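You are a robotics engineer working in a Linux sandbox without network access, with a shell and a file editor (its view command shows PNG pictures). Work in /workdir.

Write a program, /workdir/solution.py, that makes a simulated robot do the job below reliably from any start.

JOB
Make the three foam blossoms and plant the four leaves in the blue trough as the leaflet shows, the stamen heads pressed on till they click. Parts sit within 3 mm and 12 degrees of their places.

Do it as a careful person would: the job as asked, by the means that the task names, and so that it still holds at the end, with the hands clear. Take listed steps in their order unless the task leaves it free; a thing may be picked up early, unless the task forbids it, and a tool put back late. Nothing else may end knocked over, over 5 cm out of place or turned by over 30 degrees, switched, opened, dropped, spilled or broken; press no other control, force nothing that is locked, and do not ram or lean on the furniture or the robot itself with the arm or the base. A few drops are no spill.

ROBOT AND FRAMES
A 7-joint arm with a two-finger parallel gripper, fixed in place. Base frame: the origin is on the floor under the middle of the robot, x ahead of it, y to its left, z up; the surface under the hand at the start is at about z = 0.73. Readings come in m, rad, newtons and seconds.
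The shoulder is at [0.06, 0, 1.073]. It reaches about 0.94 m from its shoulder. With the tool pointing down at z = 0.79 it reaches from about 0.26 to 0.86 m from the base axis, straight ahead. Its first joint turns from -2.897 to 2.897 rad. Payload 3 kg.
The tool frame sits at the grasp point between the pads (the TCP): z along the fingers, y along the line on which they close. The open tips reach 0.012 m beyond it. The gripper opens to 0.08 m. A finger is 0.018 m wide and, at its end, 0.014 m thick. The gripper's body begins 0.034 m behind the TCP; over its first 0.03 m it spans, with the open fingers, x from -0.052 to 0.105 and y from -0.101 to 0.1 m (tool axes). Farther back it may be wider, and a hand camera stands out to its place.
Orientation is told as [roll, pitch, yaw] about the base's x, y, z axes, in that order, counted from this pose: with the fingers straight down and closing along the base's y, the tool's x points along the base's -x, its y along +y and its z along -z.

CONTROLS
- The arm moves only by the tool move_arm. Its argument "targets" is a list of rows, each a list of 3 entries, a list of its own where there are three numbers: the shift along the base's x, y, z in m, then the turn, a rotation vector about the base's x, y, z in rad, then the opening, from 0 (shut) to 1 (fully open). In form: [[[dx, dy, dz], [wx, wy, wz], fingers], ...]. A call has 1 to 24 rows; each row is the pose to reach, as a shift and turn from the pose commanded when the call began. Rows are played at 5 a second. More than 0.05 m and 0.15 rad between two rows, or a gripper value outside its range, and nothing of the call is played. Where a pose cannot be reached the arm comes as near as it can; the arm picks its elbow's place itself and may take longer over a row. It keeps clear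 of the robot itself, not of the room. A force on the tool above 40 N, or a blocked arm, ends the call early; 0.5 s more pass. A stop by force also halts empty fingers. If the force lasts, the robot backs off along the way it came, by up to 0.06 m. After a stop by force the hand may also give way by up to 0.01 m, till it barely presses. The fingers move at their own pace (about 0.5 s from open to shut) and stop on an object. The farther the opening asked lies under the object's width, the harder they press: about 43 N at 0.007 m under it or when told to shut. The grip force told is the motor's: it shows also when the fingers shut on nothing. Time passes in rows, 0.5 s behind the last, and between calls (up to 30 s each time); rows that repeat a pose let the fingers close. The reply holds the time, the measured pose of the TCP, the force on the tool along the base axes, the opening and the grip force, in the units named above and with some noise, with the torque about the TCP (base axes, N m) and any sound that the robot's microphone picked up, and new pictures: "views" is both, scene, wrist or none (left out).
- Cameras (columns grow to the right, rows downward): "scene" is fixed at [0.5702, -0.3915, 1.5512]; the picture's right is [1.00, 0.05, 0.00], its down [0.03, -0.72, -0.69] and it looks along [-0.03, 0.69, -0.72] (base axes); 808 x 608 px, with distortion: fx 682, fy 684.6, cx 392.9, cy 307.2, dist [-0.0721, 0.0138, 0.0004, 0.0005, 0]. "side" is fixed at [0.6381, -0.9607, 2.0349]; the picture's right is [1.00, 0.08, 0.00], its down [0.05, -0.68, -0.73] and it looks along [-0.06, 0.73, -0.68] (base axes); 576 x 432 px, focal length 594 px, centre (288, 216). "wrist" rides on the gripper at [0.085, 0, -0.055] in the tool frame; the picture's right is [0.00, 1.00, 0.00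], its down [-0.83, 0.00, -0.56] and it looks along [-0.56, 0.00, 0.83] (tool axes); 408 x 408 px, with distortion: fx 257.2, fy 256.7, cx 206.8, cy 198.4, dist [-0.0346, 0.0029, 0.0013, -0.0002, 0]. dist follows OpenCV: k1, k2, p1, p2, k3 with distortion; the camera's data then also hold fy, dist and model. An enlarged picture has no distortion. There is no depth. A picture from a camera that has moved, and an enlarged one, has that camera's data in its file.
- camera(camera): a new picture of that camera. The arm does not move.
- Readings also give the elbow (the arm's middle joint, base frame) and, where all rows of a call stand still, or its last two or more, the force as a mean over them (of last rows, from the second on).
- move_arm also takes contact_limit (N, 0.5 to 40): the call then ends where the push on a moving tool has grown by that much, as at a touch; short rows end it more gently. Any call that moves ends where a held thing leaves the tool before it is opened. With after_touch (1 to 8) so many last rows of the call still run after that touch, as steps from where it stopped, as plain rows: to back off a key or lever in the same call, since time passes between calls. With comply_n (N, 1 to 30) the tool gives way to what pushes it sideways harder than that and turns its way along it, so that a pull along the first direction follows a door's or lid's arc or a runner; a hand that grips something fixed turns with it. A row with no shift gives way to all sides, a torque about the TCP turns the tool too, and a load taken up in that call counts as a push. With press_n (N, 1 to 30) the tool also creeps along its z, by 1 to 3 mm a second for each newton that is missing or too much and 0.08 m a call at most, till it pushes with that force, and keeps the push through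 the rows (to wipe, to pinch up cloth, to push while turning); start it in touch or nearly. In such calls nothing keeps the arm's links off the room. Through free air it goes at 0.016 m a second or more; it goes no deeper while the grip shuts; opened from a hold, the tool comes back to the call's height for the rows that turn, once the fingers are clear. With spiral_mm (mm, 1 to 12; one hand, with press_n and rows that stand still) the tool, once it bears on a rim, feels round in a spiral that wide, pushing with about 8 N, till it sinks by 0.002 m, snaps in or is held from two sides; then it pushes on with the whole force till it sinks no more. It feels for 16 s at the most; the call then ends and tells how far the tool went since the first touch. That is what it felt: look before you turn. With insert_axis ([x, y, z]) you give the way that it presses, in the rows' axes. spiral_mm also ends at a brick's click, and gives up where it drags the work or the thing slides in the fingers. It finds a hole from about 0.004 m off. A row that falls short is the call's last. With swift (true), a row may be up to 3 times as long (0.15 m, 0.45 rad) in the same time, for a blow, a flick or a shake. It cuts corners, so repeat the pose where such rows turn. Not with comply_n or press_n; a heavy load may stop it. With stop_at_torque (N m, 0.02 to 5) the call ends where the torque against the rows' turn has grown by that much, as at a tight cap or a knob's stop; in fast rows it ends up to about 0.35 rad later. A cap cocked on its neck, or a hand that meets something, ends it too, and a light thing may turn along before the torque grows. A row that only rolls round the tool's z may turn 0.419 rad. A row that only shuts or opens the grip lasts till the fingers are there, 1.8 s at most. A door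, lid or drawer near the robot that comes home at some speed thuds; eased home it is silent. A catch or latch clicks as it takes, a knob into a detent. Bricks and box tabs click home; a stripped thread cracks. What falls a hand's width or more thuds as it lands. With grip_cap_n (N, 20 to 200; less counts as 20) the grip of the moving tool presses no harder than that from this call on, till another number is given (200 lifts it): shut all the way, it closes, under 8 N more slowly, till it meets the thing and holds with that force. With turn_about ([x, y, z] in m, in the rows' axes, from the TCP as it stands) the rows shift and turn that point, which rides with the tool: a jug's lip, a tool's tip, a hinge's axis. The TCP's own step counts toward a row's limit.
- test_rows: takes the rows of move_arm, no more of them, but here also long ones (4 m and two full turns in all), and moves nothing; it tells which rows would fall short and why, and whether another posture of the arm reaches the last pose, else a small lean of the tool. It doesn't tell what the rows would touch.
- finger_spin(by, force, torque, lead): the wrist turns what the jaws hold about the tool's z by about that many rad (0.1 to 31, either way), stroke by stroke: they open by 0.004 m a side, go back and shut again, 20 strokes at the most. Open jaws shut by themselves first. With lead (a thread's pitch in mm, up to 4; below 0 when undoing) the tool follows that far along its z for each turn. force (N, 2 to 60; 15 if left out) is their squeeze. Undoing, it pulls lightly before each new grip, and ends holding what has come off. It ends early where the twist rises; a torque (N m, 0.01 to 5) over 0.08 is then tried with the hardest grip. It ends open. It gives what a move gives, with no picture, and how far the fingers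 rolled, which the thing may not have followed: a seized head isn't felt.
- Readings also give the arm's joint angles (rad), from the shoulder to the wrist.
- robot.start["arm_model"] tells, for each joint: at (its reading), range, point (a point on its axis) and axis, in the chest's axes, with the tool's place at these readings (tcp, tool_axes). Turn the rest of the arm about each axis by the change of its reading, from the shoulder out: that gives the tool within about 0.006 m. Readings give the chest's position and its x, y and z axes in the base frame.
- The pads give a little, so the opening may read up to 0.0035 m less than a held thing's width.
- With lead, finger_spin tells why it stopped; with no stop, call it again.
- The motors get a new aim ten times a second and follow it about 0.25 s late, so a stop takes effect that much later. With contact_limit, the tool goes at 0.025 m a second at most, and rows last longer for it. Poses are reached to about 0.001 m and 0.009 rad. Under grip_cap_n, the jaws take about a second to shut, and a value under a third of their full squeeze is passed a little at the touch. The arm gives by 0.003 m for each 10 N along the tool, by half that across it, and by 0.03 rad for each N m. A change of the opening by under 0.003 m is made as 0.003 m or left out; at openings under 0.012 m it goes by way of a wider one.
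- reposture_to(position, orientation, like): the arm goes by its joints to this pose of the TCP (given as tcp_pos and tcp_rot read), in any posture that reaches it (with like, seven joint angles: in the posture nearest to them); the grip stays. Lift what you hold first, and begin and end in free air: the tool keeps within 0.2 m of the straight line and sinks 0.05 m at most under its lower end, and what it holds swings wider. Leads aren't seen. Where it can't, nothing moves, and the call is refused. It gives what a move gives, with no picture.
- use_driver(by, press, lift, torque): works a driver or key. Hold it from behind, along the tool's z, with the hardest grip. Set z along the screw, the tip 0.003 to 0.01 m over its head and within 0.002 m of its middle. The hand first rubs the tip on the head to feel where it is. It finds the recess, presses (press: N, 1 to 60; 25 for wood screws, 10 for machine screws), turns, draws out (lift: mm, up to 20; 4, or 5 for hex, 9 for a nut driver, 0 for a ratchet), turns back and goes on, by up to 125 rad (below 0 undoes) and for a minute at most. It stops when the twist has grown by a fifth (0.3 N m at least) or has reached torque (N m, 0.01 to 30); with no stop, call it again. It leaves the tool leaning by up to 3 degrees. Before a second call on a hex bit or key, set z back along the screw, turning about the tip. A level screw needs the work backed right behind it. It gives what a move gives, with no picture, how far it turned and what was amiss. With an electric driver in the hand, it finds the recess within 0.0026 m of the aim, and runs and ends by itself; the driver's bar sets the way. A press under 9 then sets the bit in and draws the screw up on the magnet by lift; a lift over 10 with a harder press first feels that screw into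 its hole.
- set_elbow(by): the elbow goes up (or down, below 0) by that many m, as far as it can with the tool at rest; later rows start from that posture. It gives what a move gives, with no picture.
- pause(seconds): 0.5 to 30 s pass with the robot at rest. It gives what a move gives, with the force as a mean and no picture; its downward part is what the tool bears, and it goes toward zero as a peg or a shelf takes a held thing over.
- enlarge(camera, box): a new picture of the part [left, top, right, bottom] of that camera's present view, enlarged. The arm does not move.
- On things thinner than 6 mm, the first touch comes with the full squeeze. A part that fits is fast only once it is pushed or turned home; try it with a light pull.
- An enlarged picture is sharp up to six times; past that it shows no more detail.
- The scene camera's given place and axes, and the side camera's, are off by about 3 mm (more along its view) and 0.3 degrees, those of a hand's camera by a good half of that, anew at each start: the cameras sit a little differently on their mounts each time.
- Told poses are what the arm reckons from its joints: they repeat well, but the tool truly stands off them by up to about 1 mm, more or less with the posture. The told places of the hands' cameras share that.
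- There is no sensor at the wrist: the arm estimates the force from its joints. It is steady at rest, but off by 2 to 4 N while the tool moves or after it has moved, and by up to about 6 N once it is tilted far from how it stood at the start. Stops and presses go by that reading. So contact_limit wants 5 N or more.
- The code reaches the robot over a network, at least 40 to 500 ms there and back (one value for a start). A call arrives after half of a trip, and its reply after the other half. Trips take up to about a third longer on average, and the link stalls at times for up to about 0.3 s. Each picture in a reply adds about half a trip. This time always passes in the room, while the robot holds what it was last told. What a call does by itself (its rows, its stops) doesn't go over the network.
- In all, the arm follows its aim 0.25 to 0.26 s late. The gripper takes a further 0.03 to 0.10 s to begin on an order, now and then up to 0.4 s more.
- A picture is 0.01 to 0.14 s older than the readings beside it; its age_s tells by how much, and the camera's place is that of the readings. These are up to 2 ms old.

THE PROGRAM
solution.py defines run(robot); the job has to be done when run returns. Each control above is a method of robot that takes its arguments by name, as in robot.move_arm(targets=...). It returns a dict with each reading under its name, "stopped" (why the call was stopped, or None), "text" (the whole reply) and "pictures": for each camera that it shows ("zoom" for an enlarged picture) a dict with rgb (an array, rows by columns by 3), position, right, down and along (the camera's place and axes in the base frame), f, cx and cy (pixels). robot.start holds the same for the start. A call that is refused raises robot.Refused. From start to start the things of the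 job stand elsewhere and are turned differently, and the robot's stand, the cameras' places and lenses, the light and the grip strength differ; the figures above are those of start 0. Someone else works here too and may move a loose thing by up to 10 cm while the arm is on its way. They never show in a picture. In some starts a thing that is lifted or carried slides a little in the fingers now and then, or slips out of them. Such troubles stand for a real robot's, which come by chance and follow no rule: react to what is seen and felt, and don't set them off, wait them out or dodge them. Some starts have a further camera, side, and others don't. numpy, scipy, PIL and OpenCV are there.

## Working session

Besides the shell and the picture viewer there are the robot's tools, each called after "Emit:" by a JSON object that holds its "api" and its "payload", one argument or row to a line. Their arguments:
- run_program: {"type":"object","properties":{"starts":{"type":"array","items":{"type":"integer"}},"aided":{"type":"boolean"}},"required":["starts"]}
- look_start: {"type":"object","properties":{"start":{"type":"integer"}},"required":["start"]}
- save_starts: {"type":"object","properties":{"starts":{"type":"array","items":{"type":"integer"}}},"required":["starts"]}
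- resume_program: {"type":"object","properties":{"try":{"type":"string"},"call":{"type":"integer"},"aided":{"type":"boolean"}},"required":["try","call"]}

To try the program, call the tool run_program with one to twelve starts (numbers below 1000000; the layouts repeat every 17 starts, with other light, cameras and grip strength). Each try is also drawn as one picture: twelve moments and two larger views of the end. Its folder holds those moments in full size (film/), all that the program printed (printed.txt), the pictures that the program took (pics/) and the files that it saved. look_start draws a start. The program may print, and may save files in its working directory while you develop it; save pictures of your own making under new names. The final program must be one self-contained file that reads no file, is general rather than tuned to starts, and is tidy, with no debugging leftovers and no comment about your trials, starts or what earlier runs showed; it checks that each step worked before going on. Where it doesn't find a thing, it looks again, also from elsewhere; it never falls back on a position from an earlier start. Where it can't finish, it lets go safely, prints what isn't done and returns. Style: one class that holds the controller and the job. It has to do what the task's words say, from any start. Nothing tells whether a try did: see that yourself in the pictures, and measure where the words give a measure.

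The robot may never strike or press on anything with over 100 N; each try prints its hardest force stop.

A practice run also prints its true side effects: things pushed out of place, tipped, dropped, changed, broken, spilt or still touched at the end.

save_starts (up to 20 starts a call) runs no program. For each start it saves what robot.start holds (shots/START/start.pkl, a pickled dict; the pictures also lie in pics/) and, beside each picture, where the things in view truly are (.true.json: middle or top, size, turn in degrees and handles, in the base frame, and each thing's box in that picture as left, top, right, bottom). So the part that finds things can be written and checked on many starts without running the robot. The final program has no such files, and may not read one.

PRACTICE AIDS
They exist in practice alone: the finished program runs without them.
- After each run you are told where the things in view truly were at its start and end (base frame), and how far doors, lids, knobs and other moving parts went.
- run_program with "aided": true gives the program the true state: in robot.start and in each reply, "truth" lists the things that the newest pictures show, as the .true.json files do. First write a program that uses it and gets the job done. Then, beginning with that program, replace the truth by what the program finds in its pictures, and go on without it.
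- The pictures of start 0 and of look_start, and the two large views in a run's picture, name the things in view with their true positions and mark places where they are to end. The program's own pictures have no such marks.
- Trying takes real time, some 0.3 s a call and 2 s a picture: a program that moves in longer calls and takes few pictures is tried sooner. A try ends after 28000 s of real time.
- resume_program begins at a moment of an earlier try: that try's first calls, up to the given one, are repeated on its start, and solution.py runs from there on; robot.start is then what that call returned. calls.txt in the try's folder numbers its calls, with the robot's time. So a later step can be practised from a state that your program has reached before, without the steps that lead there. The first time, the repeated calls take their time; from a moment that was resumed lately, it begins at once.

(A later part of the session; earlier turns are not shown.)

```bash
cd /workdir; cat src/a_geom.py src/b_kit.py src/c_view.py src/d_fit.py
```

```text
"""Builds the foam blossom kit: leaves, calyxes, petal layers and stamen heads, in the leaflet's order."""
import re
from contextlib import suppress
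from types import SimpleNamespace as Record

import cv2
import numpy as np
from scipy.ndimage import distance_transform_edt
from scipy.spatial import cKDTree
from scipy.spatial.transform import Rotation

MM = 0.001
UP = np.array([0.0, 0.0, 1.0])


# ---------------------------------------------------------------- poses (4 x 4 matrices)

def unit(v):
    v = np.asarray(v, float)
    return v / np.maximum(np.linalg.norm(v, axis=-1, keepdims=True), 1e-12)


def pose(position=(0, 0, 0), axes=np.eye(3)):
    T = np.eye(4)
    T[:3, :3], T[:3, 3] = axes, position
    return T


def turn(vector):
    return pose(axes=cv2.Rodrigues(np.asarray(vector, float))[0])


def spin(degrees):
    return turn(UP * np.radians(degrees))


def shifted(T, shift):
    return pose(shift) @ T


def nudged(T, step, pivot=(0, 0, 0)):
    """T shifted by step[:3] and turned by step[3:6], in the outer frame, about a pivot of its own."""
    return pose(apply(T, pivot) + step[:3], turn(step[3:6])[:3, :3] @ T[:3, :3]) @ inverse(pose(pivot))


def inverse(T):
    return np.linalg.inv(T)


def apply(T, points):
    return np.asarray(points, float) @ T[:3, :3].T + T[:3, 3]


def rotation_between(A, B):
    return Rotation.from_matrix(B[:3, :3] @ A[:3, :3].T).as_rotvec()


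def distance(A, B):
    return float(np.linalg.norm(A[:3, 3] - B[:3, 3]))


def angle(a, b):
    return float(np.degrees(np.arccos(np.clip(unit(a) @ unit(b), -1, 1))))


def heading(v):
    return float(np.degrees(np.arctan2(v[1], v[0])))


def bearing(degrees):
    return np.array([np.cos(np.radians(degrees)), np.sin(np.radians(degrees)), 0.0])


def levelled(T, height):
    """T set upright at that height."""
    return pose(np.r_[T[:2, 3], height]) @ spin(heading(T[:3, 0]))


def wrapped(degrees, period=360.0):
    return (degrees + period / 2) % period - period / 2


def frame(z, x):
    """Axes with the given z, and x as near to the given one as can be."""
    z = unit(z)
    y = unit(np.cross(z, x))
    return np.column_stack([np.cross(y, z), y, z])


# ---------------------------------------------------------------- meshes (built in mm)

def grid_faces(rows, columns, closed):
    i, j = np.meshgrid(np.arange(rows - 1), np.arange(columns - (not closed)), indexing="ij")
    a, b = (i * columns + j).ravel(), (i * columns + (j + 1) % columns).ravel()
    return np.concatenate([np.column_stack([a, b, b + columns]), np.column_stack([a, b + columns, a + columns])])


def surface(points, closed=False):
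    points = np.asarray(points, float)
    return points.reshape(-1, 3), grid_faces(*points.shape[:2], closed)


def lathe(profile, at=(0, 0), sides=20):
    """The solid of revolution of (radius, height) pairs."""
    a = np.linspace(0, 2 * np.pi, sides, endpoint=False)
    rings = [np.column_stack([at[0] + max(r, 0.01) * np.cos(a), at[1] + max(r, 0.01) * np.sin(a), z + 0 * a])
             for r, z in profile]
    return surface(rings, closed=True)


def spread_out(points, count):
    """So many of the points, as far apart as may be."""
    chosen, apart = [], np.linalg.norm(points - points.mean(0), axis=1) + 1
    for _ in range(count):
        chosen.append(points[apart.argmax()])
        apart = np.minimum(apart, np.linalg.norm(points - chosen[-1], axis=1))
    return np.array(chosen)


def mesh(pieces, spacing, crease=35):
    """Joins pieces, and lays sample points along all edges that could show as a contour."""
    starts = np.cumsum([0] + [len(v) for v, _ in pieces])
    vertices = np.concatenate([v for v, _ in pieces]) * MM
    faces = np.concatenate([f + s for (_, f), s in zip(pieces, starts)])
    corners = vertices[faces]
    normals = unit(np.cross(corners[:, 1] - corners[:, 0], corners[:, 2] - corners[:, 0]) * 1e9)
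    sides = {}
    for index, face in enumerate(faces):
        for k in range(3):
            sides.setdefault(tuple(sorted((face[k], face[k - 1]))), []).append(index)
    ends, beside = np.array(list(sides)), np.array([(f[0], f[-1]) for f in sides.values()])
    bend = np.sum(normals[beside[:, 0]] * normals[beside[:, 1]], 1)
    sharp = (beside[:, 0] == beside[:, 1]) | (bend < np.cos(np.radians(crease)))
    length = np.linalg.norm(vertices[ends[:, 1]] - vertices[ends[:, 0]], axis=1) / MM
    count = np.ceil(length / spacing).astype(int) * (length > 0.1) * (sharp | (bend < 0.99999))
    edge = np.repeat(np.arange(len(ends)), count)
    share = np.concatenate([(np.arange(n) + 0.5) / n for n in count if n])[:, None]
    first, second = vertices[ends[edge, 0]], vertices[ends[edge, 1]]
    points = first + (second - first) * share
    return Record(vertices=vertices, faces=faces, normals=normals, points=points, tangents=unit(second - first),
                  beside=beside[edge], sharp=sharp[edge], hull=spread_out(points, 120),
                  middle=(vertices.min(0) + vertices.max(0)) / 2)


# ---------------------------------------------------------------- the kit (mm)
# The trough's frame: origin in the middle of the soil, x along it to the right, y towards the leaflet.

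HOLES = ((-125, -30), (-45, -30), (45, -30), (125, -30))
LEAF_HEADINGS = (-145, -105, -75, -35)
STEMS = ((-95, 22, 30), (0, 22, 48), (95, 22, 30))
PIN_LENGTH, LEAF_PIN, SHANK = 40.3, 16 * MM, 12 * MM
LAYERS = ("calyx", "large", "medium", "small")
NAMES = dict(leaf="leaf", calyx="calyx", large="large petal layer", medium="medium petal layer",
             small="small petal layer", head="stamen head")
LAYER_HEADINGS = dict(calyx=0, large=0, medium=36, small=0)
HUBS = dict(calyx=(7.55, 11.8), large=(6.2, 7.2), medium=(6.2, 7.2), small=(6.2, 7.2))
# A blade: its thickness, its cupping, and along its rib the radius, the height and the half width.
BLADES = dict(
    calyx=(0.6, 0.19, [(5.3, 9.7, 3.5), (7.1, 9.8, 4.5), (8.9, 9.7, 4.7), (11.2, 9.4, 4.0), (13.6, 9.0, 2.7),
                       (15.3, 8.6, 1.5), (16.5, 8.3, 0.6), (17.1, 8.1, 0.1)]),
    large=(0.95, 0.1, [(5.0, 1.3, 2.5), (9.3, 1.3, 6.5), (13.6, 1.8, 8.3), (19.2, 3.2, 10.1), (24.4, 5.8, 10.6),
                       (27.6, 8.7, 8.4), (29.3, 11.1, 5.0), (30.0, 12.3, 0.6)]),
    medium=(0.95, 0.1, [(3.9, 0.9, 2.5), (8.0, 1.2, 5.3), (12.0, 1.9, 7.0), (17.1, 3.7, 8.8), (21.4, 6.9, 8.8),
                        (23.7, 10.3, 6.7), (24.5, 12.9, 4.1), (24.6, 14.2, 0.6)]),
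    small=(0.95, 0.12, [(3.6, 1.1, 2.0), (7.2, 1.1, 4.3), (10.8, 2.0, 5.8), (15.0, 4.5, 7.3), (18.1, 8.2, 6.9),
                        (19.6, 11.5, 5.1), (20.0, 14.0, 3.2), (20.1, 15.2, 0.4)]),
    leaf=(0.8, 0.16, [(1.1, 9.5, 2.5), (8.3, 14.1, 9.1), (15.9, 17.8, 12.9), (26.6, 21.6, 13.6), (37.7, 23.8, 10.2),
                      (46.2, 24.4, 5.9), (51.9, 24.2, 2.3), (54.7, 24.0, 0.3)]))


def blade(kind, degrees=0):
    thickness, cupping, stations = BLADES[kind]
    radius, height, half = np.array(stations).T[:, :, None]
    slope = np.arctan2(np.gradient(height, axis=0), np.gradient(radius, axis=0))
    across = np.array([-1, -0.5, 0, 0.5, 1, 1, 0.5, 0, -0.5, -1])
    lift = cupping * half * across ** 2 + np.repeat([0.5, -0.5], 5) * thickness
    points = np.dstack([radius - np.sin(slope) * lift, half * across, height + np.cos(slope) * lift])
    return surface(apply(spin(degrees), points), closed=True)


def part_mesh(kind):
    if kind == "leaf":
        return mesh([lathe([(0, -16), (1.55, -16), (3, -14), (3, 0), (6, 0), (6, 17), (4, 20), (0, 20)], sides=16),
                     blade(kind)], 1.5)
    if kind == "head":
        return mesh([lathe([(2.2, 1), (3.2, 0), (5.6, 0), (6.1, 0.5), (6.1, 8.1), (6, 8.1), (5.6, 10.9), (4.9, 10.9),
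                            (7.7, 21), (7.1, 22.2), (3.6, 23.6), (0, 24.4)])], 1.0)
    radius, height = HUBS[kind]
    hub = lathe([(2.18, 0), (radius, 0), (radius, height), (2.18, height), (2.18, 0)])
    return mesh([hub] + [blade(kind, 72 * k) for k in range(5)], 1.5)


def trough_mesh():
    def outline(length, width, radius, z):
        return [(sx * (length - radius) + radius * np.cos(a), sy * (width - radius) + radius * np.sin(a), z)
                for k, (sx, sy) in enumerate([(1, 1), (-1, 1), (-1, -1), (1, -1)])
                for a in (np.linspace(0, 1, 5) + k) * np.pi / 2]
    pieces = [surface([outline(147, 50, 12, -40), outline(147, 50, 12, 0), outline(142.8, 45.8, 7.9, 0)], closed=True),
              surface([outline(142.8, 45.8, 7.9, -0.01), outline(0.04, 0.04, 0.02, -0.01)], closed=True)]
    pieces += [lathe([(5.25, 0), (3.2, 0)], hole, 16) for hole in HOLES]
    return mesh(pieces + stem_pieces(), 3)


def stem_pieces():
    return [lathe([(2.9, 0), (2.9, z - 5), (5.6, z), (1.75, z), (1.75, z + PIN_LENGTH - 2), (0.4, z + PIN_LENGTH)],
                  (x, y), 12) for x, y, z in STEMS]


MODELS = {kind: part_mesh(kind) for kind in LAYERS + ("leaf", "head")}
MODELS.update(trough=trough_mesh(), stems=mesh(stem_pieces(), 1))


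# ---------------------------------------------------------------- pictures

def make_view(picture):
    """A picture as a pinhole view, with its colours in Lab."""
    rgb = np.ascontiguousarray(picture["rgb"])
    focal = np.array([picture["f"], picture.get("fy", picture["f"])], float)
    centre = np.array([picture["cx"], picture["cy"]], float) - 0.5
    if "dist" in picture:
        matrix = np.array([[focal[0], 0, centre[0]], [0, focal[1], centre[1]], [0, 0, 1]])
        maps = cv2.initUndistortRectifyMap(matrix, np.array(picture["dist"], float), None, matrix,
                                           rgb.shape[1::-1], cv2.CV_32FC1)
        rgb = cv2.remap(rgb, *maps, cv2.INTER_CUBIC, borderMode=cv2.BORDER_REPLICATE)
    axes = Rotation.from_matrix(np.column_stack([picture[k] for k in ("right", "down", "along")])).as_matrix()
    told = pose(picture["position"], axes)
    lab = cv2.cvtColor(cv2.GaussianBlur(rgb.astype(np.float32) / 255, (0, 0), 0.7), cv2.COLOR_RGB2Lab)
    return Record(rgb=rgb, lab=lab, focal=focal, centre=centre, told=told, eye=told, size=np.array(rgb.shape[1::-1]),
                  screens=[], depth=np.full(rgb.shape[:2], 9, np.float32))


def pixels(view, points, eye=None):
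    eye = view.eye if eye is None else eye
    local = (np.asarray(points, float) - eye[:3, 3]) @ eye[:3, :3]
    return local[..., :2] / np.maximum(local[..., 2:], 1e-3) * view.focal + view.centre


def rays(view, uv):
    flat = (np.asarray(uv, float) - view.centre) / view.focal
    return unit(np.concatenate([flat, np.ones_like(flat[..., :1])], -1) @ view.eye[:3, :3].T)


def at_height(view, uv, z):
    ray = rays(view, uv)
    return view.eye[:3, 3] + ray * (z - view.eye[2, 3]) / np.minimum(ray[..., 2:], -1e-3)


def sample(image, uv):
    flat = np.asarray(uv, np.float32).reshape(-1, 2)
    padded = np.resize(flat, (len(flat) // 512 + 1, 512, 2))
    values = cv2.remap(image, padded, None, cv2.INTER_LINEAR, borderMode=cv2.BORDER_REPLICATE)
    return values.reshape(-1, *image.shape[2:])[:len(flat)].reshape(*np.shape(uv)[:-1], *image.shape[2:])


def in_picture(view, uv, margin=2):
    return np.all((uv >= margin) & (uv <= view.size - 1 - margin), -1)


def in_sight(view, points):
    """Whether each point lies in the picture, with no known part and no screen (a pose and boxes) before it."""
    uv = pixels(view, points)
    seen = in_picture(view, uv) & (sample(view.depth, uv) > np.linalg.norm(points - view.eye[:3, 3], axis=-1))
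    for T, solids in view.screens:
        seen &= ~screened(apply(inverse(T), view.eye[:3, 3]), apply(inverse(T), points), solids)
    return seen


def silhouette(view, model, T):
    mask = np.zeros(view.rgb.shape[:2], np.uint8)
    uv = np.clip(pixels(view, apply(T, model.vertices)), -2000, 3000)
    for triangle in np.round(uv[model.faces] * 8).astype(np.int32):
        cv2.fillConvexPoly(mask, triangle, 1, shift=3)
    return mask


def behind(view, parts):
    """The view, told which of these parts shows at each pixel (from 1 on) and how far it is."""
    image = np.full((*view.rgb.shape[:2], 2), (9, 0), np.float32)
    corners = [apply(part.pose, MODELS[part.kind].vertices)[MODELS[part.kind].faces] for part in parts]
    owner = np.repeat(np.arange(len(parts)) + 1.0, [len(each) for each in corners])
    corners = np.concatenate([np.zeros((0, 3, 3))] + corners)
    uv, far = np.clip(pixels(view, corners), -2000, 3000), np.linalg.norm(corners - view.eye[:3, 3], axis=2).max(1)
    shown = np.flatnonzero(in_picture(view, uv, -20).any(1))
    for k in shown[np.argsort(-far[shown])]:
        cv2.fillConvexPoly(image, np.round(uv[k] * 8).astype(np.int32), (far[k], owner[k]), shift=3)
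    return Record(**{**vars(view), "depth": cv2.erode(image[..., 0], np.ones((9, 9))), "owner": image[..., 1].astype(int)})


def contour(view, model, T):
    """The model's sample points that show as edges: their numbers, pixels and normals in the picture."""
    eye = apply(inverse(T), view.eye[:3, 3])
    corners = model.vertices[model.faces] - eye
    facing = np.sum(model.normals * corners[:, 0], 1) < 0
    index = np.flatnonzero(model.sharp | (facing[model.beside[:, 0]] != facing[model.beside[:, 1]]))
    points = apply(T, model.points[index])
    uv, keep = pixels(view, points), in_sight(view, points)
    index, uv = index[keep], uv[keep]
    sight = model.points[index] - eye
    walls = np.cross(corners, np.roll(corners, 1, 1))
    volume = np.sum(walls[:, 0] * corners[:, 1], 1)
    weights = np.einsum("pk,fck->cpf", sight, walls / np.where(np.abs(volume) < 1e-18, 1e-18, volume)[:, None, None],
                        optimize=True)
    nearer = 1 + 0.5 * MM / np.linalg.norm(sight, axis=1, keepdims=True)
    hidden = np.any((weights.min(0) > 1e-4) & (weights.sum(0) > nearer), 1)
    index, uv = index[~hidden], uv[~hidden]
    along = unit(pixels(view, apply(T, model.points[index] + model.tangents[index] * 1e-4)) - uv)
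    return index, uv, np.column_stack([along[:, 1], -along[:, 0]])


def nearest_edges(view, uv, normals, reach):
    """How far along each normal the best colour edge lies (pixels), and how strong it is."""
    reach = int(np.ceil(reach))
    steps = np.arange(-reach - 2, reach + 3)
    line = uv[:, None] + steps[None, :, None] * normals[:, None]
    side = normals[:, None, ::-1] * [1.2, -1.2]
    colours = (sample(view.lab, line - side) + sample(view.lab, line) + sample(view.lab, line + side)) / 3
    slope = np.linalg.norm((colours[:, 2:] - colours[:, :-2]) * [0.7, 1, 1], axis=2)
    middle = slope[:, 1:-1]
    peaks = (middle >= slope[:, :-2]) & (middle >= slope[:, 2:])
    merit = peaks * np.sqrt(middle) * np.exp(-0.5 * (steps[2:-2] / (0.6 * reach)) ** 2)
    best, rows = merit.argmax(1), np.arange(len(uv))
    before, peak, after = slope[rows, best], slope[rows, best + 1], slope[rows, best + 2]
    fraction = 0.5 * (before - after) / np.minimum(before - 2 * peak + after, -1e-6)
    return best - reach + np.clip(fraction, -0.5, 0.5), peak * peaks[rows, best]


# ---------------------------------------------------------------- fitting models to pictures

REACHES, FINE_REACHES = (3, 2, 1.2, 0.7, 0.5), (3, 2, 1.2, 0.7, 0.4, 0.25)


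def squashed(T, axis, share):
    """T with the thing squeezed by that share along the axis, about its own origin."""
    return pose(T[:3, 3], (np.eye(3) - share * np.outer(axis, axis)) @ T[:3, :3])


def edge_equations(view, model, T, reach):
    """For each edge point seen: the point, its pixel's gradient, the miss in pixels and a weight."""
    index, uv, normals = contour(view, model, T)
    points = apply(T, model.points[index])
    if not len(index):
        return points, points, np.zeros(0), np.zeros(0), 1.0
    local = apply(inverse(view.eye), points)
    scaled = normals * view.focal / local[:, 2:]
    gradient = np.column_stack([scaled, -np.sum(scaled * local[:, :2], 1) / local[:, 2]]) @ view.eye[:3, :3].T
    reach = max(2.0, reach * view.focal[0] / np.median(local[:, 2]))
    miss, strength = nearest_edges(view, uv, normals, reach)
    return points, gradient, miss, np.clip((strength - 1) / 8, 0, 1), reach


def robust_step(jacobian, miss, weight, scale, stiffness, offset):
    """Least squares that discounts stray edges, with a pull of offset + step towards nil."""
    step = np.zeros(jacobian.shape[1])
    for widen in (4, 2, 1.4, 1, 1, 1):
        trust = jacobian.T * (weight / (1 + ((miss - jacobian @ step) / (scale * widen)) ** 2))
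        step = np.linalg.solve(trust @ jacobian + np.diag(stiffness), trust @ miss - stiffness * offset)
    return step


def refine(model, T, views, reaches=REACHES, shift=5.0, tilt=20.0, twist=20.0, axes=None, pivot=(0, 0, 0),
           axis=UP, squash=0.0, squash_doubt=1e-5):
    """Moves the model till its contours lie on the pictures' edges, turning it about a pivot of its own. Doubts and
    reaches are in mm and degrees; the shift's doubt may differ along the axes, else across and along the line of sight."""
    doubt, offset = np.r_[np.ones(3) * shift * MM, np.radians([tilt, tilt, twist]), squash_doubt], np.zeros(7)
    if axes is None:
        axes = frame(apply(T, model.middle) - views[0].eye[:3, 3], views[0].eye[:3, 0])
    for reach in reaches:
        rows = []
        for view in views:
            points, gradient, miss, weight, span = edge_equations(view, model, squashed(T, axis, squash), reach * MM)
            jacobian = np.column_stack([gradient @ axes, np.cross(points - apply(T, pivot), gradient),
                                        -(gradient @ axis) * ((points - T[:3, 3]) @ axis)])
            rows.append((jacobian, miss, weight * 0.2, np.full(len(miss), max(0.5, span / 5))))
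        step = robust_step(*map(np.concatenate, zip(*rows)), doubt ** -2.0, offset)
        offset += step
        T, squash = nudged(T, np.r_[axes @ step[:3], step[3:6]], pivot), squash + step[6]
    return Record(pose=T, squash=squash, fit=edge_fit(model, squashed(T, axis, squash), views, min(0.7, 1.4 * reaches[-1])))


def edge_fit(model, T, views, reach=0.7):
    """The share of the model's contour that lies on an edge."""
    hits = []
    for view in views:
        _, _, miss, weight, span = edge_equations(view, model, T, reach * MM)
        hits.append((np.abs(miss) < 0.65 * span) * np.minimum(1, 3 * weight))
    hits = np.concatenate(hits)
    return float(hits.sum() / max(len(hits), 30))
```

```bash
cd /workdir; cat src/e_find.py src/f_arm.py src/g_room.py src/h_parts.py
```

```text
# ---------------------------------------------------------------- finding the trough

SOIL_HEIGHT = 0.776


def from_above(view, T, bounds, cell):
    """The picture laid on the xy plane of T, within (left, right, near, far); rows run along y."""
    x, y = np.meshgrid(np.arange(*bounds[:2], cell), np.arange(*bounds[2:], cell))
    points = apply(T, np.dstack([x, y, 0 * x]))
    return sample(view.lab, pixels(view, points)), in_sight(view, points), points


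def bare(view):
    """The view with nothing but the hand to hide things."""
    return Record(**{**vars(view), "screens": view.screens[:1]})


def trough_guesses(view, height, count=4):
    """Poses at which the picture shows a bluish, light rim round darker, browner soil; the best first."""
    cell = 3 * MM
    lab, seen, points = from_above(view, pose(UP * height), (-0.3, 1.2, -1.2, 1.2), cell)
    rim_like = (0.5 * lab[..., 0] - lab[..., 1] - lab[..., 2]) * seen
    x, y = np.meshgrid(*[np.arange(-55, 56) * cell / MM] * 2)
    guesses = []
    for degrees in range(0, 180, 3):
        along, across = np.abs(apply(spin(-degrees), np.dstack([x, y, 0 * x]))[..., :2]).transpose(2, 0, 1)
        out = np.maximum(along - 145, across - 48)
        scores = []
        for side in ((along > across + 97), (along <= across + 97)):
            rim, soil = side & (np.abs(out) < 3), side & (out < -5) & (out > -17)
            scores.append(cv2.filter2D(rim_like, -1, (rim / rim.sum() - soil / soil.sum()).astype(np.float32)))
        score = np.minimum(*scores) + scores[1]
        best = np.unravel_index(score.argmax(), score.shape)
        guesses.append((score[best], pose(points[best]) @ spin(degrees)))
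    guesses.sort(key=lambda guess: -guess[0])
    return [T if T[:2, 1] @ T[:2, 3] > 0 else T @ spin(180) for _, T in guesses[:count]]


def spotted_trough(view, world):
    """The trough's best fit, in the base frame, anywhere in a view whose own frame stands at world."""
    view = Record(**{**vars(view), "eye": world @ view.eye, "screens": [(world @ T, box) for T, box in view.screens[:1]]})
    return max((refine(MODELS["trough"], T, [view], (12, 8, 5, 3, 2), shift=20, tilt=0.3, twist=5)
                for T in trough_guesses(view, SOIL_HEIGHT)), key=lambda fit: fit.fit)


def trough_near(view, T):
    """The trough's best fit in a view that has it roughly at T. Its rim's two edges are easily mixed up."""
    shifts = np.arange(-15, 16, 5) * MM
    return max((refine(MODELS["trough"], T @ pose((x, y, 0)), [view], (4, 3, 2, 1.2), shift=1.5, tilt=0.05, twist=1)
                for x in shifts for y in shifts), key=lambda fit: fit.fit)


def trough_as_seen(view):
    """The trough's best fit, lean and all, in a close view that has it within some millimetres of the origin."""
    best = Record(fit=-1)
    for x, y in sorted(np.ndindex(5, 5), key=lambda cell: np.hypot(cell[0] - 2, cell[1] - 2)):
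        fit = Record(pose=pose(np.array([x - 2, y - 2, 0]) * 4 * MM))
        for reaches, shift, tilt in ((REACHES, 1.5, 0.5), (REACHES[2:], 3, 1)):
            fit = refine(MODELS["trough"], fit.pose, [view], reaches, shift=shift, tilt=tilt, twist=tilt)
        best = max(best, fit, key=lambda each: each.fit)
        if best.fit > 0.88:
            break
    return best


def calibrate(views, arm):
    """From views of the trough: how far it, the camera's seat and each joint's zero are off."""
    rows = []
    for view in views:
        fit, (_, (places,), (hinges,)) = trough_as_seen(view), forward(arm, view.posture[None])
        seen, gradient, _, weight, _ = edge_equations(view, MODELS["trough"], fit.pose, 0.5 * MM)
        points, axes = apply(inverse(fit.pose), seen), view.eye[:3, :3]
        jacobian = np.column_stack([gradient, np.cross(points, gradient), -gradient @ axes,
                                    -np.cross(points - view.eye[:3, 3], gradient) @ axes]
                                   + [-np.cross(points - place, gradient) @ hinge for place, hinge in zip(places, hinges)])
        rows.append((jacobian, np.sum(gradient * (seen - points), 1), 0.2 * weight * (fit.fit > 0.75)))
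    doubt = np.array([30, 30, 30, 0.5, 0.5, 50, 2, 2, 2, 5, 5, 5, 0.1, 3, 3, 3, 3, 3, 1]) * MM
    step = robust_step(*map(np.concatenate, zip(*rows)), 1.5, doubt ** -2.0, np.zeros(len(doubt)))
    return nudged(np.eye(4), step[:6]), nudged(np.eye(4), step[6:12]), step[12:]


def camera_seat(tools, cameras, seat):
    """The told camera's pose in the tool's frame, near the given one, and the steady shift and turn between the two."""
    rows = np.concatenate([np.hstack([tool[:3, :3], np.eye(3)]) for tool in tools])
    gaps = np.concatenate([np.column_stack([(camera - tool @ seat)[:3, 3], rotation_between(tool @ seat, camera)])
                           for tool, camera in zip(tools, cameras)])
    own, bias = np.linalg.lstsq(rows, gaps, rcond=None)[0].reshape(2, 3, 2).transpose(0, 2, 1).reshape(2, 6)
    return nudged(seat, own), bias


# ---------------------------------------------------------------- the arm's joints

def make_arm(start, world):
    """The arm in the given frame, and the mast on its stand. The limits leave out an elbow that is straight or at
    the mast, a straight wrist and a hand folded back."""
    model = start["arm_model"]
    chest = inverse(world) @ pose(start["chest position"], np.transpose(start["chest axes"]))
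    limits = np.transpose(model["range"]) + [[0.06], [-0.06]]
    limits[1, 0], limits[0, 1], limits[0, 3], limits[:, 5] = 1.98, -0.9, 0.66, (0.1, 2.5)
    return Record(at=np.array(model["at"]), limits=limits, points=apply(chest, model["point"]),
                  axes=unit(model["axis"] @ chest[:3, :3].T), ahead=heading(chest[:3, 0]), mast=apply(chest, (-0.165, 0.17, 0)),
                  tool=chest @ pose(model["tcp"], np.transpose(model["tool_axes"])))


def forward(arm, postures):
    """For each posture: the tool's pose, and a point and the axis of each joint."""
    chain = np.tile(np.eye(4), (len(postures), 1, 1))
    points, axes = np.zeros((2, len(postures), 7, 3))
    for k, angles in enumerate((postures - arm.at).T[:, :, None, None]):
        points[:, k] = chain[:, :3, :3] @ arm.points[k] + chain[:, :3, 3]
        axes[:, k] = chain[:, :3, :3] @ arm.axes[k]
        generator = np.zeros((4, 4))
        generator[:3] = np.column_stack([np.cross(np.eye(3), arm.axes[k]), np.cross(arm.points[k], arm.axes[k])])
        chain = chain @ (np.eye(4) + np.sin(angles) * generator + (1 - np.cos(angles)) * (generator @ generator))
    return chain @ arm.tool, points, axes


def solve(arm, goals, postures, rounds=30, ease=0.15):
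    """Postures near the given ones that reach the goals, eased off the joints' ends, and whether they do."""
    low, high = arm.limits
    for k in range(rounds + 1):
        tools, points, axes = forward(arm, postures)
        turns = Rotation.from_matrix(goals[..., :3, :3] @ tools[:, :3, :3].transpose(0, 2, 1)).as_rotvec()
        miss = np.hstack([goals[..., :3, 3] - tools[:, :3, 3], 0.3 * turns])
        if k == rounds:
            return postures, np.linalg.norm(miss, axis=1) < 1.5 * MM
        jacobian = np.concatenate([np.cross(axes, tools[:, None, :3, 3] - points), 0.3 * axes], 2).transpose(0, 2, 1)
        free = np.where((postures <= low) | (postures >= high), 0.1, 1.0)[:, None]
        weighted = (jacobian * free).transpose(0, 2, 1)
        pseudo = weighted @ np.linalg.inv(jacobian @ weighted + 1e-4 * np.eye(6))
        drift = ease * (k < rounds - 4) * (np.clip(postures, low + 0.6, high - 0.6) - postures)
        step = drift + (pseudo @ (miss - (jacobian @ drift[..., None])[..., 0])[..., None])[..., 0]
        postures = np.clip(postures + step / np.maximum(1, np.abs(step).max(1, keepdims=True) / 0.35), low, high)


def within_reach(arm, tools):
    """A quick test that sorts out poses for which the wrist would be too far from the shoulder."""
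    span = tools[:, :3, 3] - 0.207 * tools[:, :3, 2] - arm.points[1]
    along = np.sum(span * tools[:, :3, 2], 1)
    return np.hypot(along, np.linalg.norm(np.cross(span, tools[:, :3, 2]), axis=1) - 0.088) < 0.714


def postures_for(arm, tools, present):
    """For each pose several postures, found from the present one and from some usual ones, and which reach it."""
    usual = np.array([[0, 0.5, 0, 1.7, wrist, 1.0, roll] for wrist in (-1.8, 0, 1.8) for roll in (-2.3, 0.7)])
    seeds = np.tile(np.vstack([present, usual]), (len(tools), 1, 1))
    away = tools[:, :3, 3] - arm.points[0]
    seeds[:, 1:, 0] = np.radians(wrapped(np.degrees(np.arctan2(away[:, 1], away[:, 0])) - arm.ahead))[:, None]
    postures, reached = solve(arm, np.repeat(tools, seeds.shape[1], 0), seeds.reshape(-1, 7))
    return postures.reshape(seeds.shape), reached.reshape(seeds.shape[:2])


def strain(arm, postures):
    """Nil in an easy posture, and up to about one with a joint at its end or the elbow swung far out."""
    slack = np.minimum(postures - arm.limits[0], arm.limits[1] - postures)
    slack[..., 3] += 0.15
    return np.sum(np.maximum(0, 1 - slack / 0.35) ** 2, -1) + 4 * np.clip(np.abs(postures[..., 2] * postures[..., 1]) - 1, 0, 0.5) ** 2


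# ---------------------------------------------------------------- room and hand as boxes (built in mm)

def boxes(*rows):
    """Boxes from rows of x, y and z ranges."""
    return np.array(rows, float).reshape(-1, 3, 2) * MM


def box_gap(points, box):
    gap = -np.inf
    for k in range(3):
        gap = np.maximum(gap, np.maximum(box[k, 0] - points[..., k], points[..., k] - box[k, 1]))
    return gap


def box_corners(box):
    return np.array(np.meshgrid(*box)).reshape(3, -1).T


def chain_points(corners, spacing):
    """Points along a line through the corners."""
    corners = np.array(corners, float)
    return np.concatenate([np.linspace(a, b, int(np.linalg.norm(b - a) / spacing) + 2)
                           for a, b in zip(corners, corners[1:])]) * MM


def top_edges(box, spacing):
    return chain_points(box_corners(box)[[1, 3, 7, 5, 1]] / MM, spacing)


def screened(eye, points, solids):
    """Whether a box stands between the eye and each point."""
    sight = points - eye
    ends = (solids + [MM, -MM] - eye[..., None, :, None]) / np.where(sight == 0, 1e-9, sight)[..., None, :, None]
    near, far = ends.min(-1).max(-1), ends.max(-1).min(-1)
    return np.any((near < far) & (far > 0) & (near < 1), -1)


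# The work place, in the trough's frame. The bench's box juts out, so that the hand never dips below its front edge.
BENCH, MAT, TROUGH, RACK, *CLOTH, WALL = ROOM = boxes(
    (-1500, 1500, -400, 450, -800, -46), (-420, 380, -190, 130, -60, -40), (-147, 147, -50, 50, -60, 0),
    (186, 214, -149, 90, -60, -22), (280, 345, 215, 290, -60, -22), (345, 400, 192, 260, -60, -24),
    (295, 490, 255, 420, -60, 20), (-2000, 2000, 440, 600, -800, 1500))
BENCH_FRONT = -248 * MM
RACK_HOLES = ((200, -135), (200, -65), (200, 5), (200, 75))
PEGS = ((335, 20), (335, -50), (335, -120))
EDGES = np.concatenate([top_edges(MAT, 8), top_edges(RACK, 5)] + [top_edges(box, 15) for box in CLOTH]
                       + [chain_points([(x, y, -40), (x, y, -33)], 4) for x, y in PEGS])
# The leaflet leans back, and may stand more to the left or to the right: its frame is sheared, its middle always there.
SHEAR = np.array([[1, 0, 0, 0], [0, 1, 0.577, 0.151 - 0.577 * BENCH[2, 1]], [0, 0, 1, 0], [0, 0, 0, 1]])
LEAFLET, LEAFLET_MIDDLE = boxes((-210, 210, 0, 200, -46, 211), (-180, 150, 0, 400, -60, 215))
MODELS["leaflet"] = mesh([surface(apply(SHEAR, box_corners(LEAFLET)[:4]).reshape(2, 2, 3) / MM)], 6)
STEM_POINTS = np.concatenate([chain_points([(x + side, y - side, 0), (x - side, y + side, z + PIN_LENGTH)], 4)
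                              for x, y, z in STEMS for side in (-2, 2)])
TROUGH_POINTS = np.concatenate([STEM_POINTS, top_edges(TROUGH, 5)])
# In the tool's frame: a finger (y counted from its pad), and the rest of the hand.
FINGER = boxes((-8.75, 8.75, 0, 14, -5, 12), (-10, 10, 5, 20, -14, -5), (-11, 11, 10, 26, -34, -14))
PALM = boxes((-23, 23, -102, 102, -60, -34), (-29, 29, -102, 102, -110, -60), (-52, 0, -18, 18, -86, -45),
             (60, 108, -15, 15, -86, -47), (0, 90, -10, 10, -105, -62), (-46, 46, -100, 100, -155, -108))
HAND_CORNERS = np.concatenate([box_corners(box) for box in (*PALM, boxes((-9, 9, -54, 54, 0, 12))[0])])
POINTING_DOWN = pose(axes=np.diag([-1.0, 1.0, -1.0]))
PALM_MARGIN, ARM_MARGIN, PAD_TIP, PAD_HALF, FULL_OPENING = 5 * MM, 12 * MM, 12 * MM, 8.75 * MM, 80 * MM


def finger_boxes(opening):
    right = FINGER + np.array([0, opening / 2, 0])[:, None]
    left = right.copy()
    left[:, 1] = -right[:, 1, ::-1]
    return np.concatenate([right, left])


def room_gap(points):
    return np.min([box_gap(points, box) for box in ROOM] + [0.85 * box_gap(apply(inverse(SHEAR), points), LEAFLET_MIDDLE)], 0)


def leaflet_ends(box):
    """Points of the leaflet's face to the left and right of its middle."""
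    across = np.r_[np.arange(box[0, 0], LEAFLET_MIDDLE[0, 0], 0.013), np.arange(box[0, 1], LEAFLET_MIDDLE[0, 1], -0.013)]
    return apply(SHEAR, [(x, 0, z) for x in across for z in np.linspace(*box[2], 20)])


def support_height(points):
    """The height of what lies under each point."""
    return np.max([np.where(box_gap(points * [1, 1, 0] + UP * box[2, 0], box) <= 0, box[2, 1], BENCH[2, 1])
                   for box in (MAT, TROUGH, RACK)], 0)


def carried(tools, points):
    """Points of the tool's frame, for each of the tool's poses."""
    return points @ tools[:, :3, :3].transpose(0, 2, 1) + tools[:, None, :3, 3]


def points_gap(tools, narrow, wide, points):
    """How far the hand keeps from the points, at each pose and any opening from narrow to wide."""
    if not len(points):
        return np.ones(len(tools))
    local = ((points - tools[:, None, :3, 3]) @ tools[:, :3, :3]).astype(np.float32)
    local[..., 1] = np.abs(local[..., 1])
    gaps = [box_gap(local, box).min(1) - PALM_MARGIN for box in PALM]
    narrow, wide = np.reshape(narrow, (-1, 1)) / 2, np.reshape(wide, (-1, 1)) / 2
    local[..., 1] -= np.clip(local[..., 1] - 7 * MM, narrow, wide)
    return np.min(gaps + [box_gap(local, box).min(1) for box in FINGER], 0)


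def nearby_gap(tools, opening, points):
    """As points_gap, for many poses and points: those far from the hand are left out."""
    gap, opening = np.ones(len(tools)), np.broadcast_to(opening, len(tools))
    for first in range(0, len(tools), 30):
        batch = slice(first, first + 30)
        hull = carried(tools[batch], HAND_CORNERS).reshape(-1, 3)
        near = points[box_gap(points, np.column_stack([hull.min(0), hull.max(0)])) < 0.03]
        gap[batch] = points_gap(tools[batch], opening[batch], opening[batch], near)
    return gap


def hand_gap(tools, opening, things):
    """How far the hand keeps from the room and from the points of things, at each pose."""
    opening = np.broadcast_to(opening, len(tools))
    spread = opening[:, None, None] / 2 * tools[:, None, :3, 1]
    corners = np.concatenate([box_corners(box) for box in FINGER])
    fingers = np.hstack([carried(tools, corners) + spread, carried(tools, corners * [1, -1, 1]) - spread])
    palm = carried(tools, np.concatenate([box_corners(box) for box in PALM]))
    gap = np.minimum(room_gap(fingers).min(1), room_gap(palm).min(1) - PALM_MARGIN)
    free = gap > -2 * MM
    gap[free] = np.minimum(gap[free], nearby_gap(tools[free], opening[free], np.concatenate([EDGES, things])))
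    return gap


def arm_gap(arm, postures, things):
    """How far the forearm and the wrist keep from the room, the mast and the points of things."""
    tools, points, axes = forward(arm, postures)
    elbow, wrist = points[:, 3], points[:, 4]
    balls = np.stack([elbow + (wrist - elbow) * share for share in (0, 0.25, 0.5, 0.75, 1)]
                     + [wrist + side * 0.065 * axes[:, 5] for side in (-1, 1)]
                     + [tools[:, :3, 3] - back * tools[:, :3, 2] for back in (0.252, 0.207, 0.162)], 1)
    radii = np.array([90, 75, 70, 70, 62, 55, 55, 55, 60, 52]) * MM
    nearest = np.minimum(cKDTree(things).query(balls)[0], np.linalg.norm((balls - arm.mast)[..., :2], axis=2) - 0.035)
    return (np.minimum(room_gap(balls), nearest) - radii).min(1) - ARM_MARGIN


# ---------------------------------------------------------------- telling parts from what they lie on

BACKDROP_TINTS = np.array([(0.2, -0.32), (0.06, 0.03), (0.23, -0.26), (-0.06, 0.04), (0.04, -0.03)])


def backdrop(view):
    """What each pixel would show without the parts: 0 hidden or unknown, 1 wood, 2 mat, 3 soil, 4 trough, 5 floor."""
    uv = np.dstack(np.meshgrid(*[np.arange(0.5, n, 2) for n in view.size]))
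    eye, bench, mat, soil = view.eye[:3, 3], *[at_height(view, uv, box[2, 1]) for box in (BENCH, MAT, TROUGH)]
    label = np.where(bench[..., 1] < BENCH_FRONT, 5, 1)
    label[box_gap(mat, MAT) < 1e-6] = 2
    label[screened(eye, bench, ROOM[3:4] + [-MM, MM])] = 1
    to_trough = inverse(view.screens[1][0])
    label[screened(apply(to_trough, eye), apply(to_trough, bench), ROOM[2:3] + [-MM, MM])] = 4
    label[box_gap(apply(to_trough, soil) * [1, 1, 0] - 0.01 * UP, TROUGH) < -4.2 * MM] = 3
    for T, solids in (view.screens[-1], (np.eye(4), ROOM[4:])):
        label[screened(apply(inverse(T), eye), apply(inverse(T), bench), solids + [-3 * MM, 3 * MM])] = 0
    label[np.abs(bench[..., 0] + 0.02) > 0.592] = 0
    return cv2.resize(label.astype(np.uint8), tuple(view.size), interpolation=cv2.INTER_NEAREST)


def hand_mask(view):
    mask, (T, solids) = np.zeros(view.rgb.shape[:2], np.uint8), view.screens[0]
    for box in solids[:2 * len(FINGER)] + [-2 * MM, 2 * MM]:
        cv2.fillConvexPoly(mask, cv2.convexHull(pixels(view, apply(T, box_corners(box))).astype(np.int32)), 1)
    return mask > 0


def tints(view):
    """Red and blue against green, as logarithms: these change little with shade."""
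    logs = np.log(cv2.GaussianBlur(view.rgb.astype(np.float32), (0, 0), 0.9) + 6)
    return logs[..., ::2] - logs[..., 1:2]


def foreground(view):
    """The pixels that differ from the backdrop, and those of which nothing can be told."""
    label, tint, green = backdrop(view), tints(view), view.rgb[..., 1].astype(np.float32)
    grain = np.linalg.norm(at_height(view, view.centre, MAT[2, 1]) - view.eye[:3, 3]) / view.focal[0] / MM
    blind = (label == 0) | hand_mask(view)
    odd, borders = np.full(label.shape, 9.0), np.zeros(label.shape)
    for k, usual in enumerate(BACKDROP_TINTS, 1):
        plain = (label == k) & (np.linalg.norm(tint - usual, axis=2) < 0.22) & ~blind & (view.owner == 0)
        typical = np.median(np.vstack([tint[plain], np.tile(usual, (200, 1))]), 0)
        way = typical - usual
        share = np.clip((tint - usual) @ way / (way @ way + 1e-6), 0.6 * (np.linalg.norm(way) < 0.09), 1)
        differs = np.linalg.norm(tint - usual - share[..., None] * way, axis=2)
        if k == 1:
            paler = cv2.morphologyEx(cv2.blur(view.rgb[..., 2], (3, 3)), cv2.MORPH_TOPHAT, disc(11 / grain)) > 18
            differs = np.where(view.rgb[..., 0] > 250, np.maximum(paler & (tint[..., 1] > -0.2), -0.36 - tint[..., 1]), differs)
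        if k == 2 and plain.any():
            differs[green > 2.3 * np.median(green[plain])] = 1
        near = cv2.dilate((label == k).astype(np.uint8), disc(2.5 / grain)) > 0
        odd, borders = np.where(near, np.minimum(odd, differs), odd), borders + near
    mask = ((odd > np.where(borders > 1, 0.17, 0.12)) & ~blind).astype(np.uint8)
    mask = cv2.morphologyEx(mask, cv2.MORPH_OPEN, disc(0.7 / grain))
    return cv2.morphologyEx(mask, cv2.MORPH_CLOSE, disc(1.0 / grain)) > 0, blind


def disc(radius):
    return cv2.getStructuringElement(cv2.MORPH_ELLIPSE, (2 * max(1, int(round(radius))) + 1,) * 2)
```

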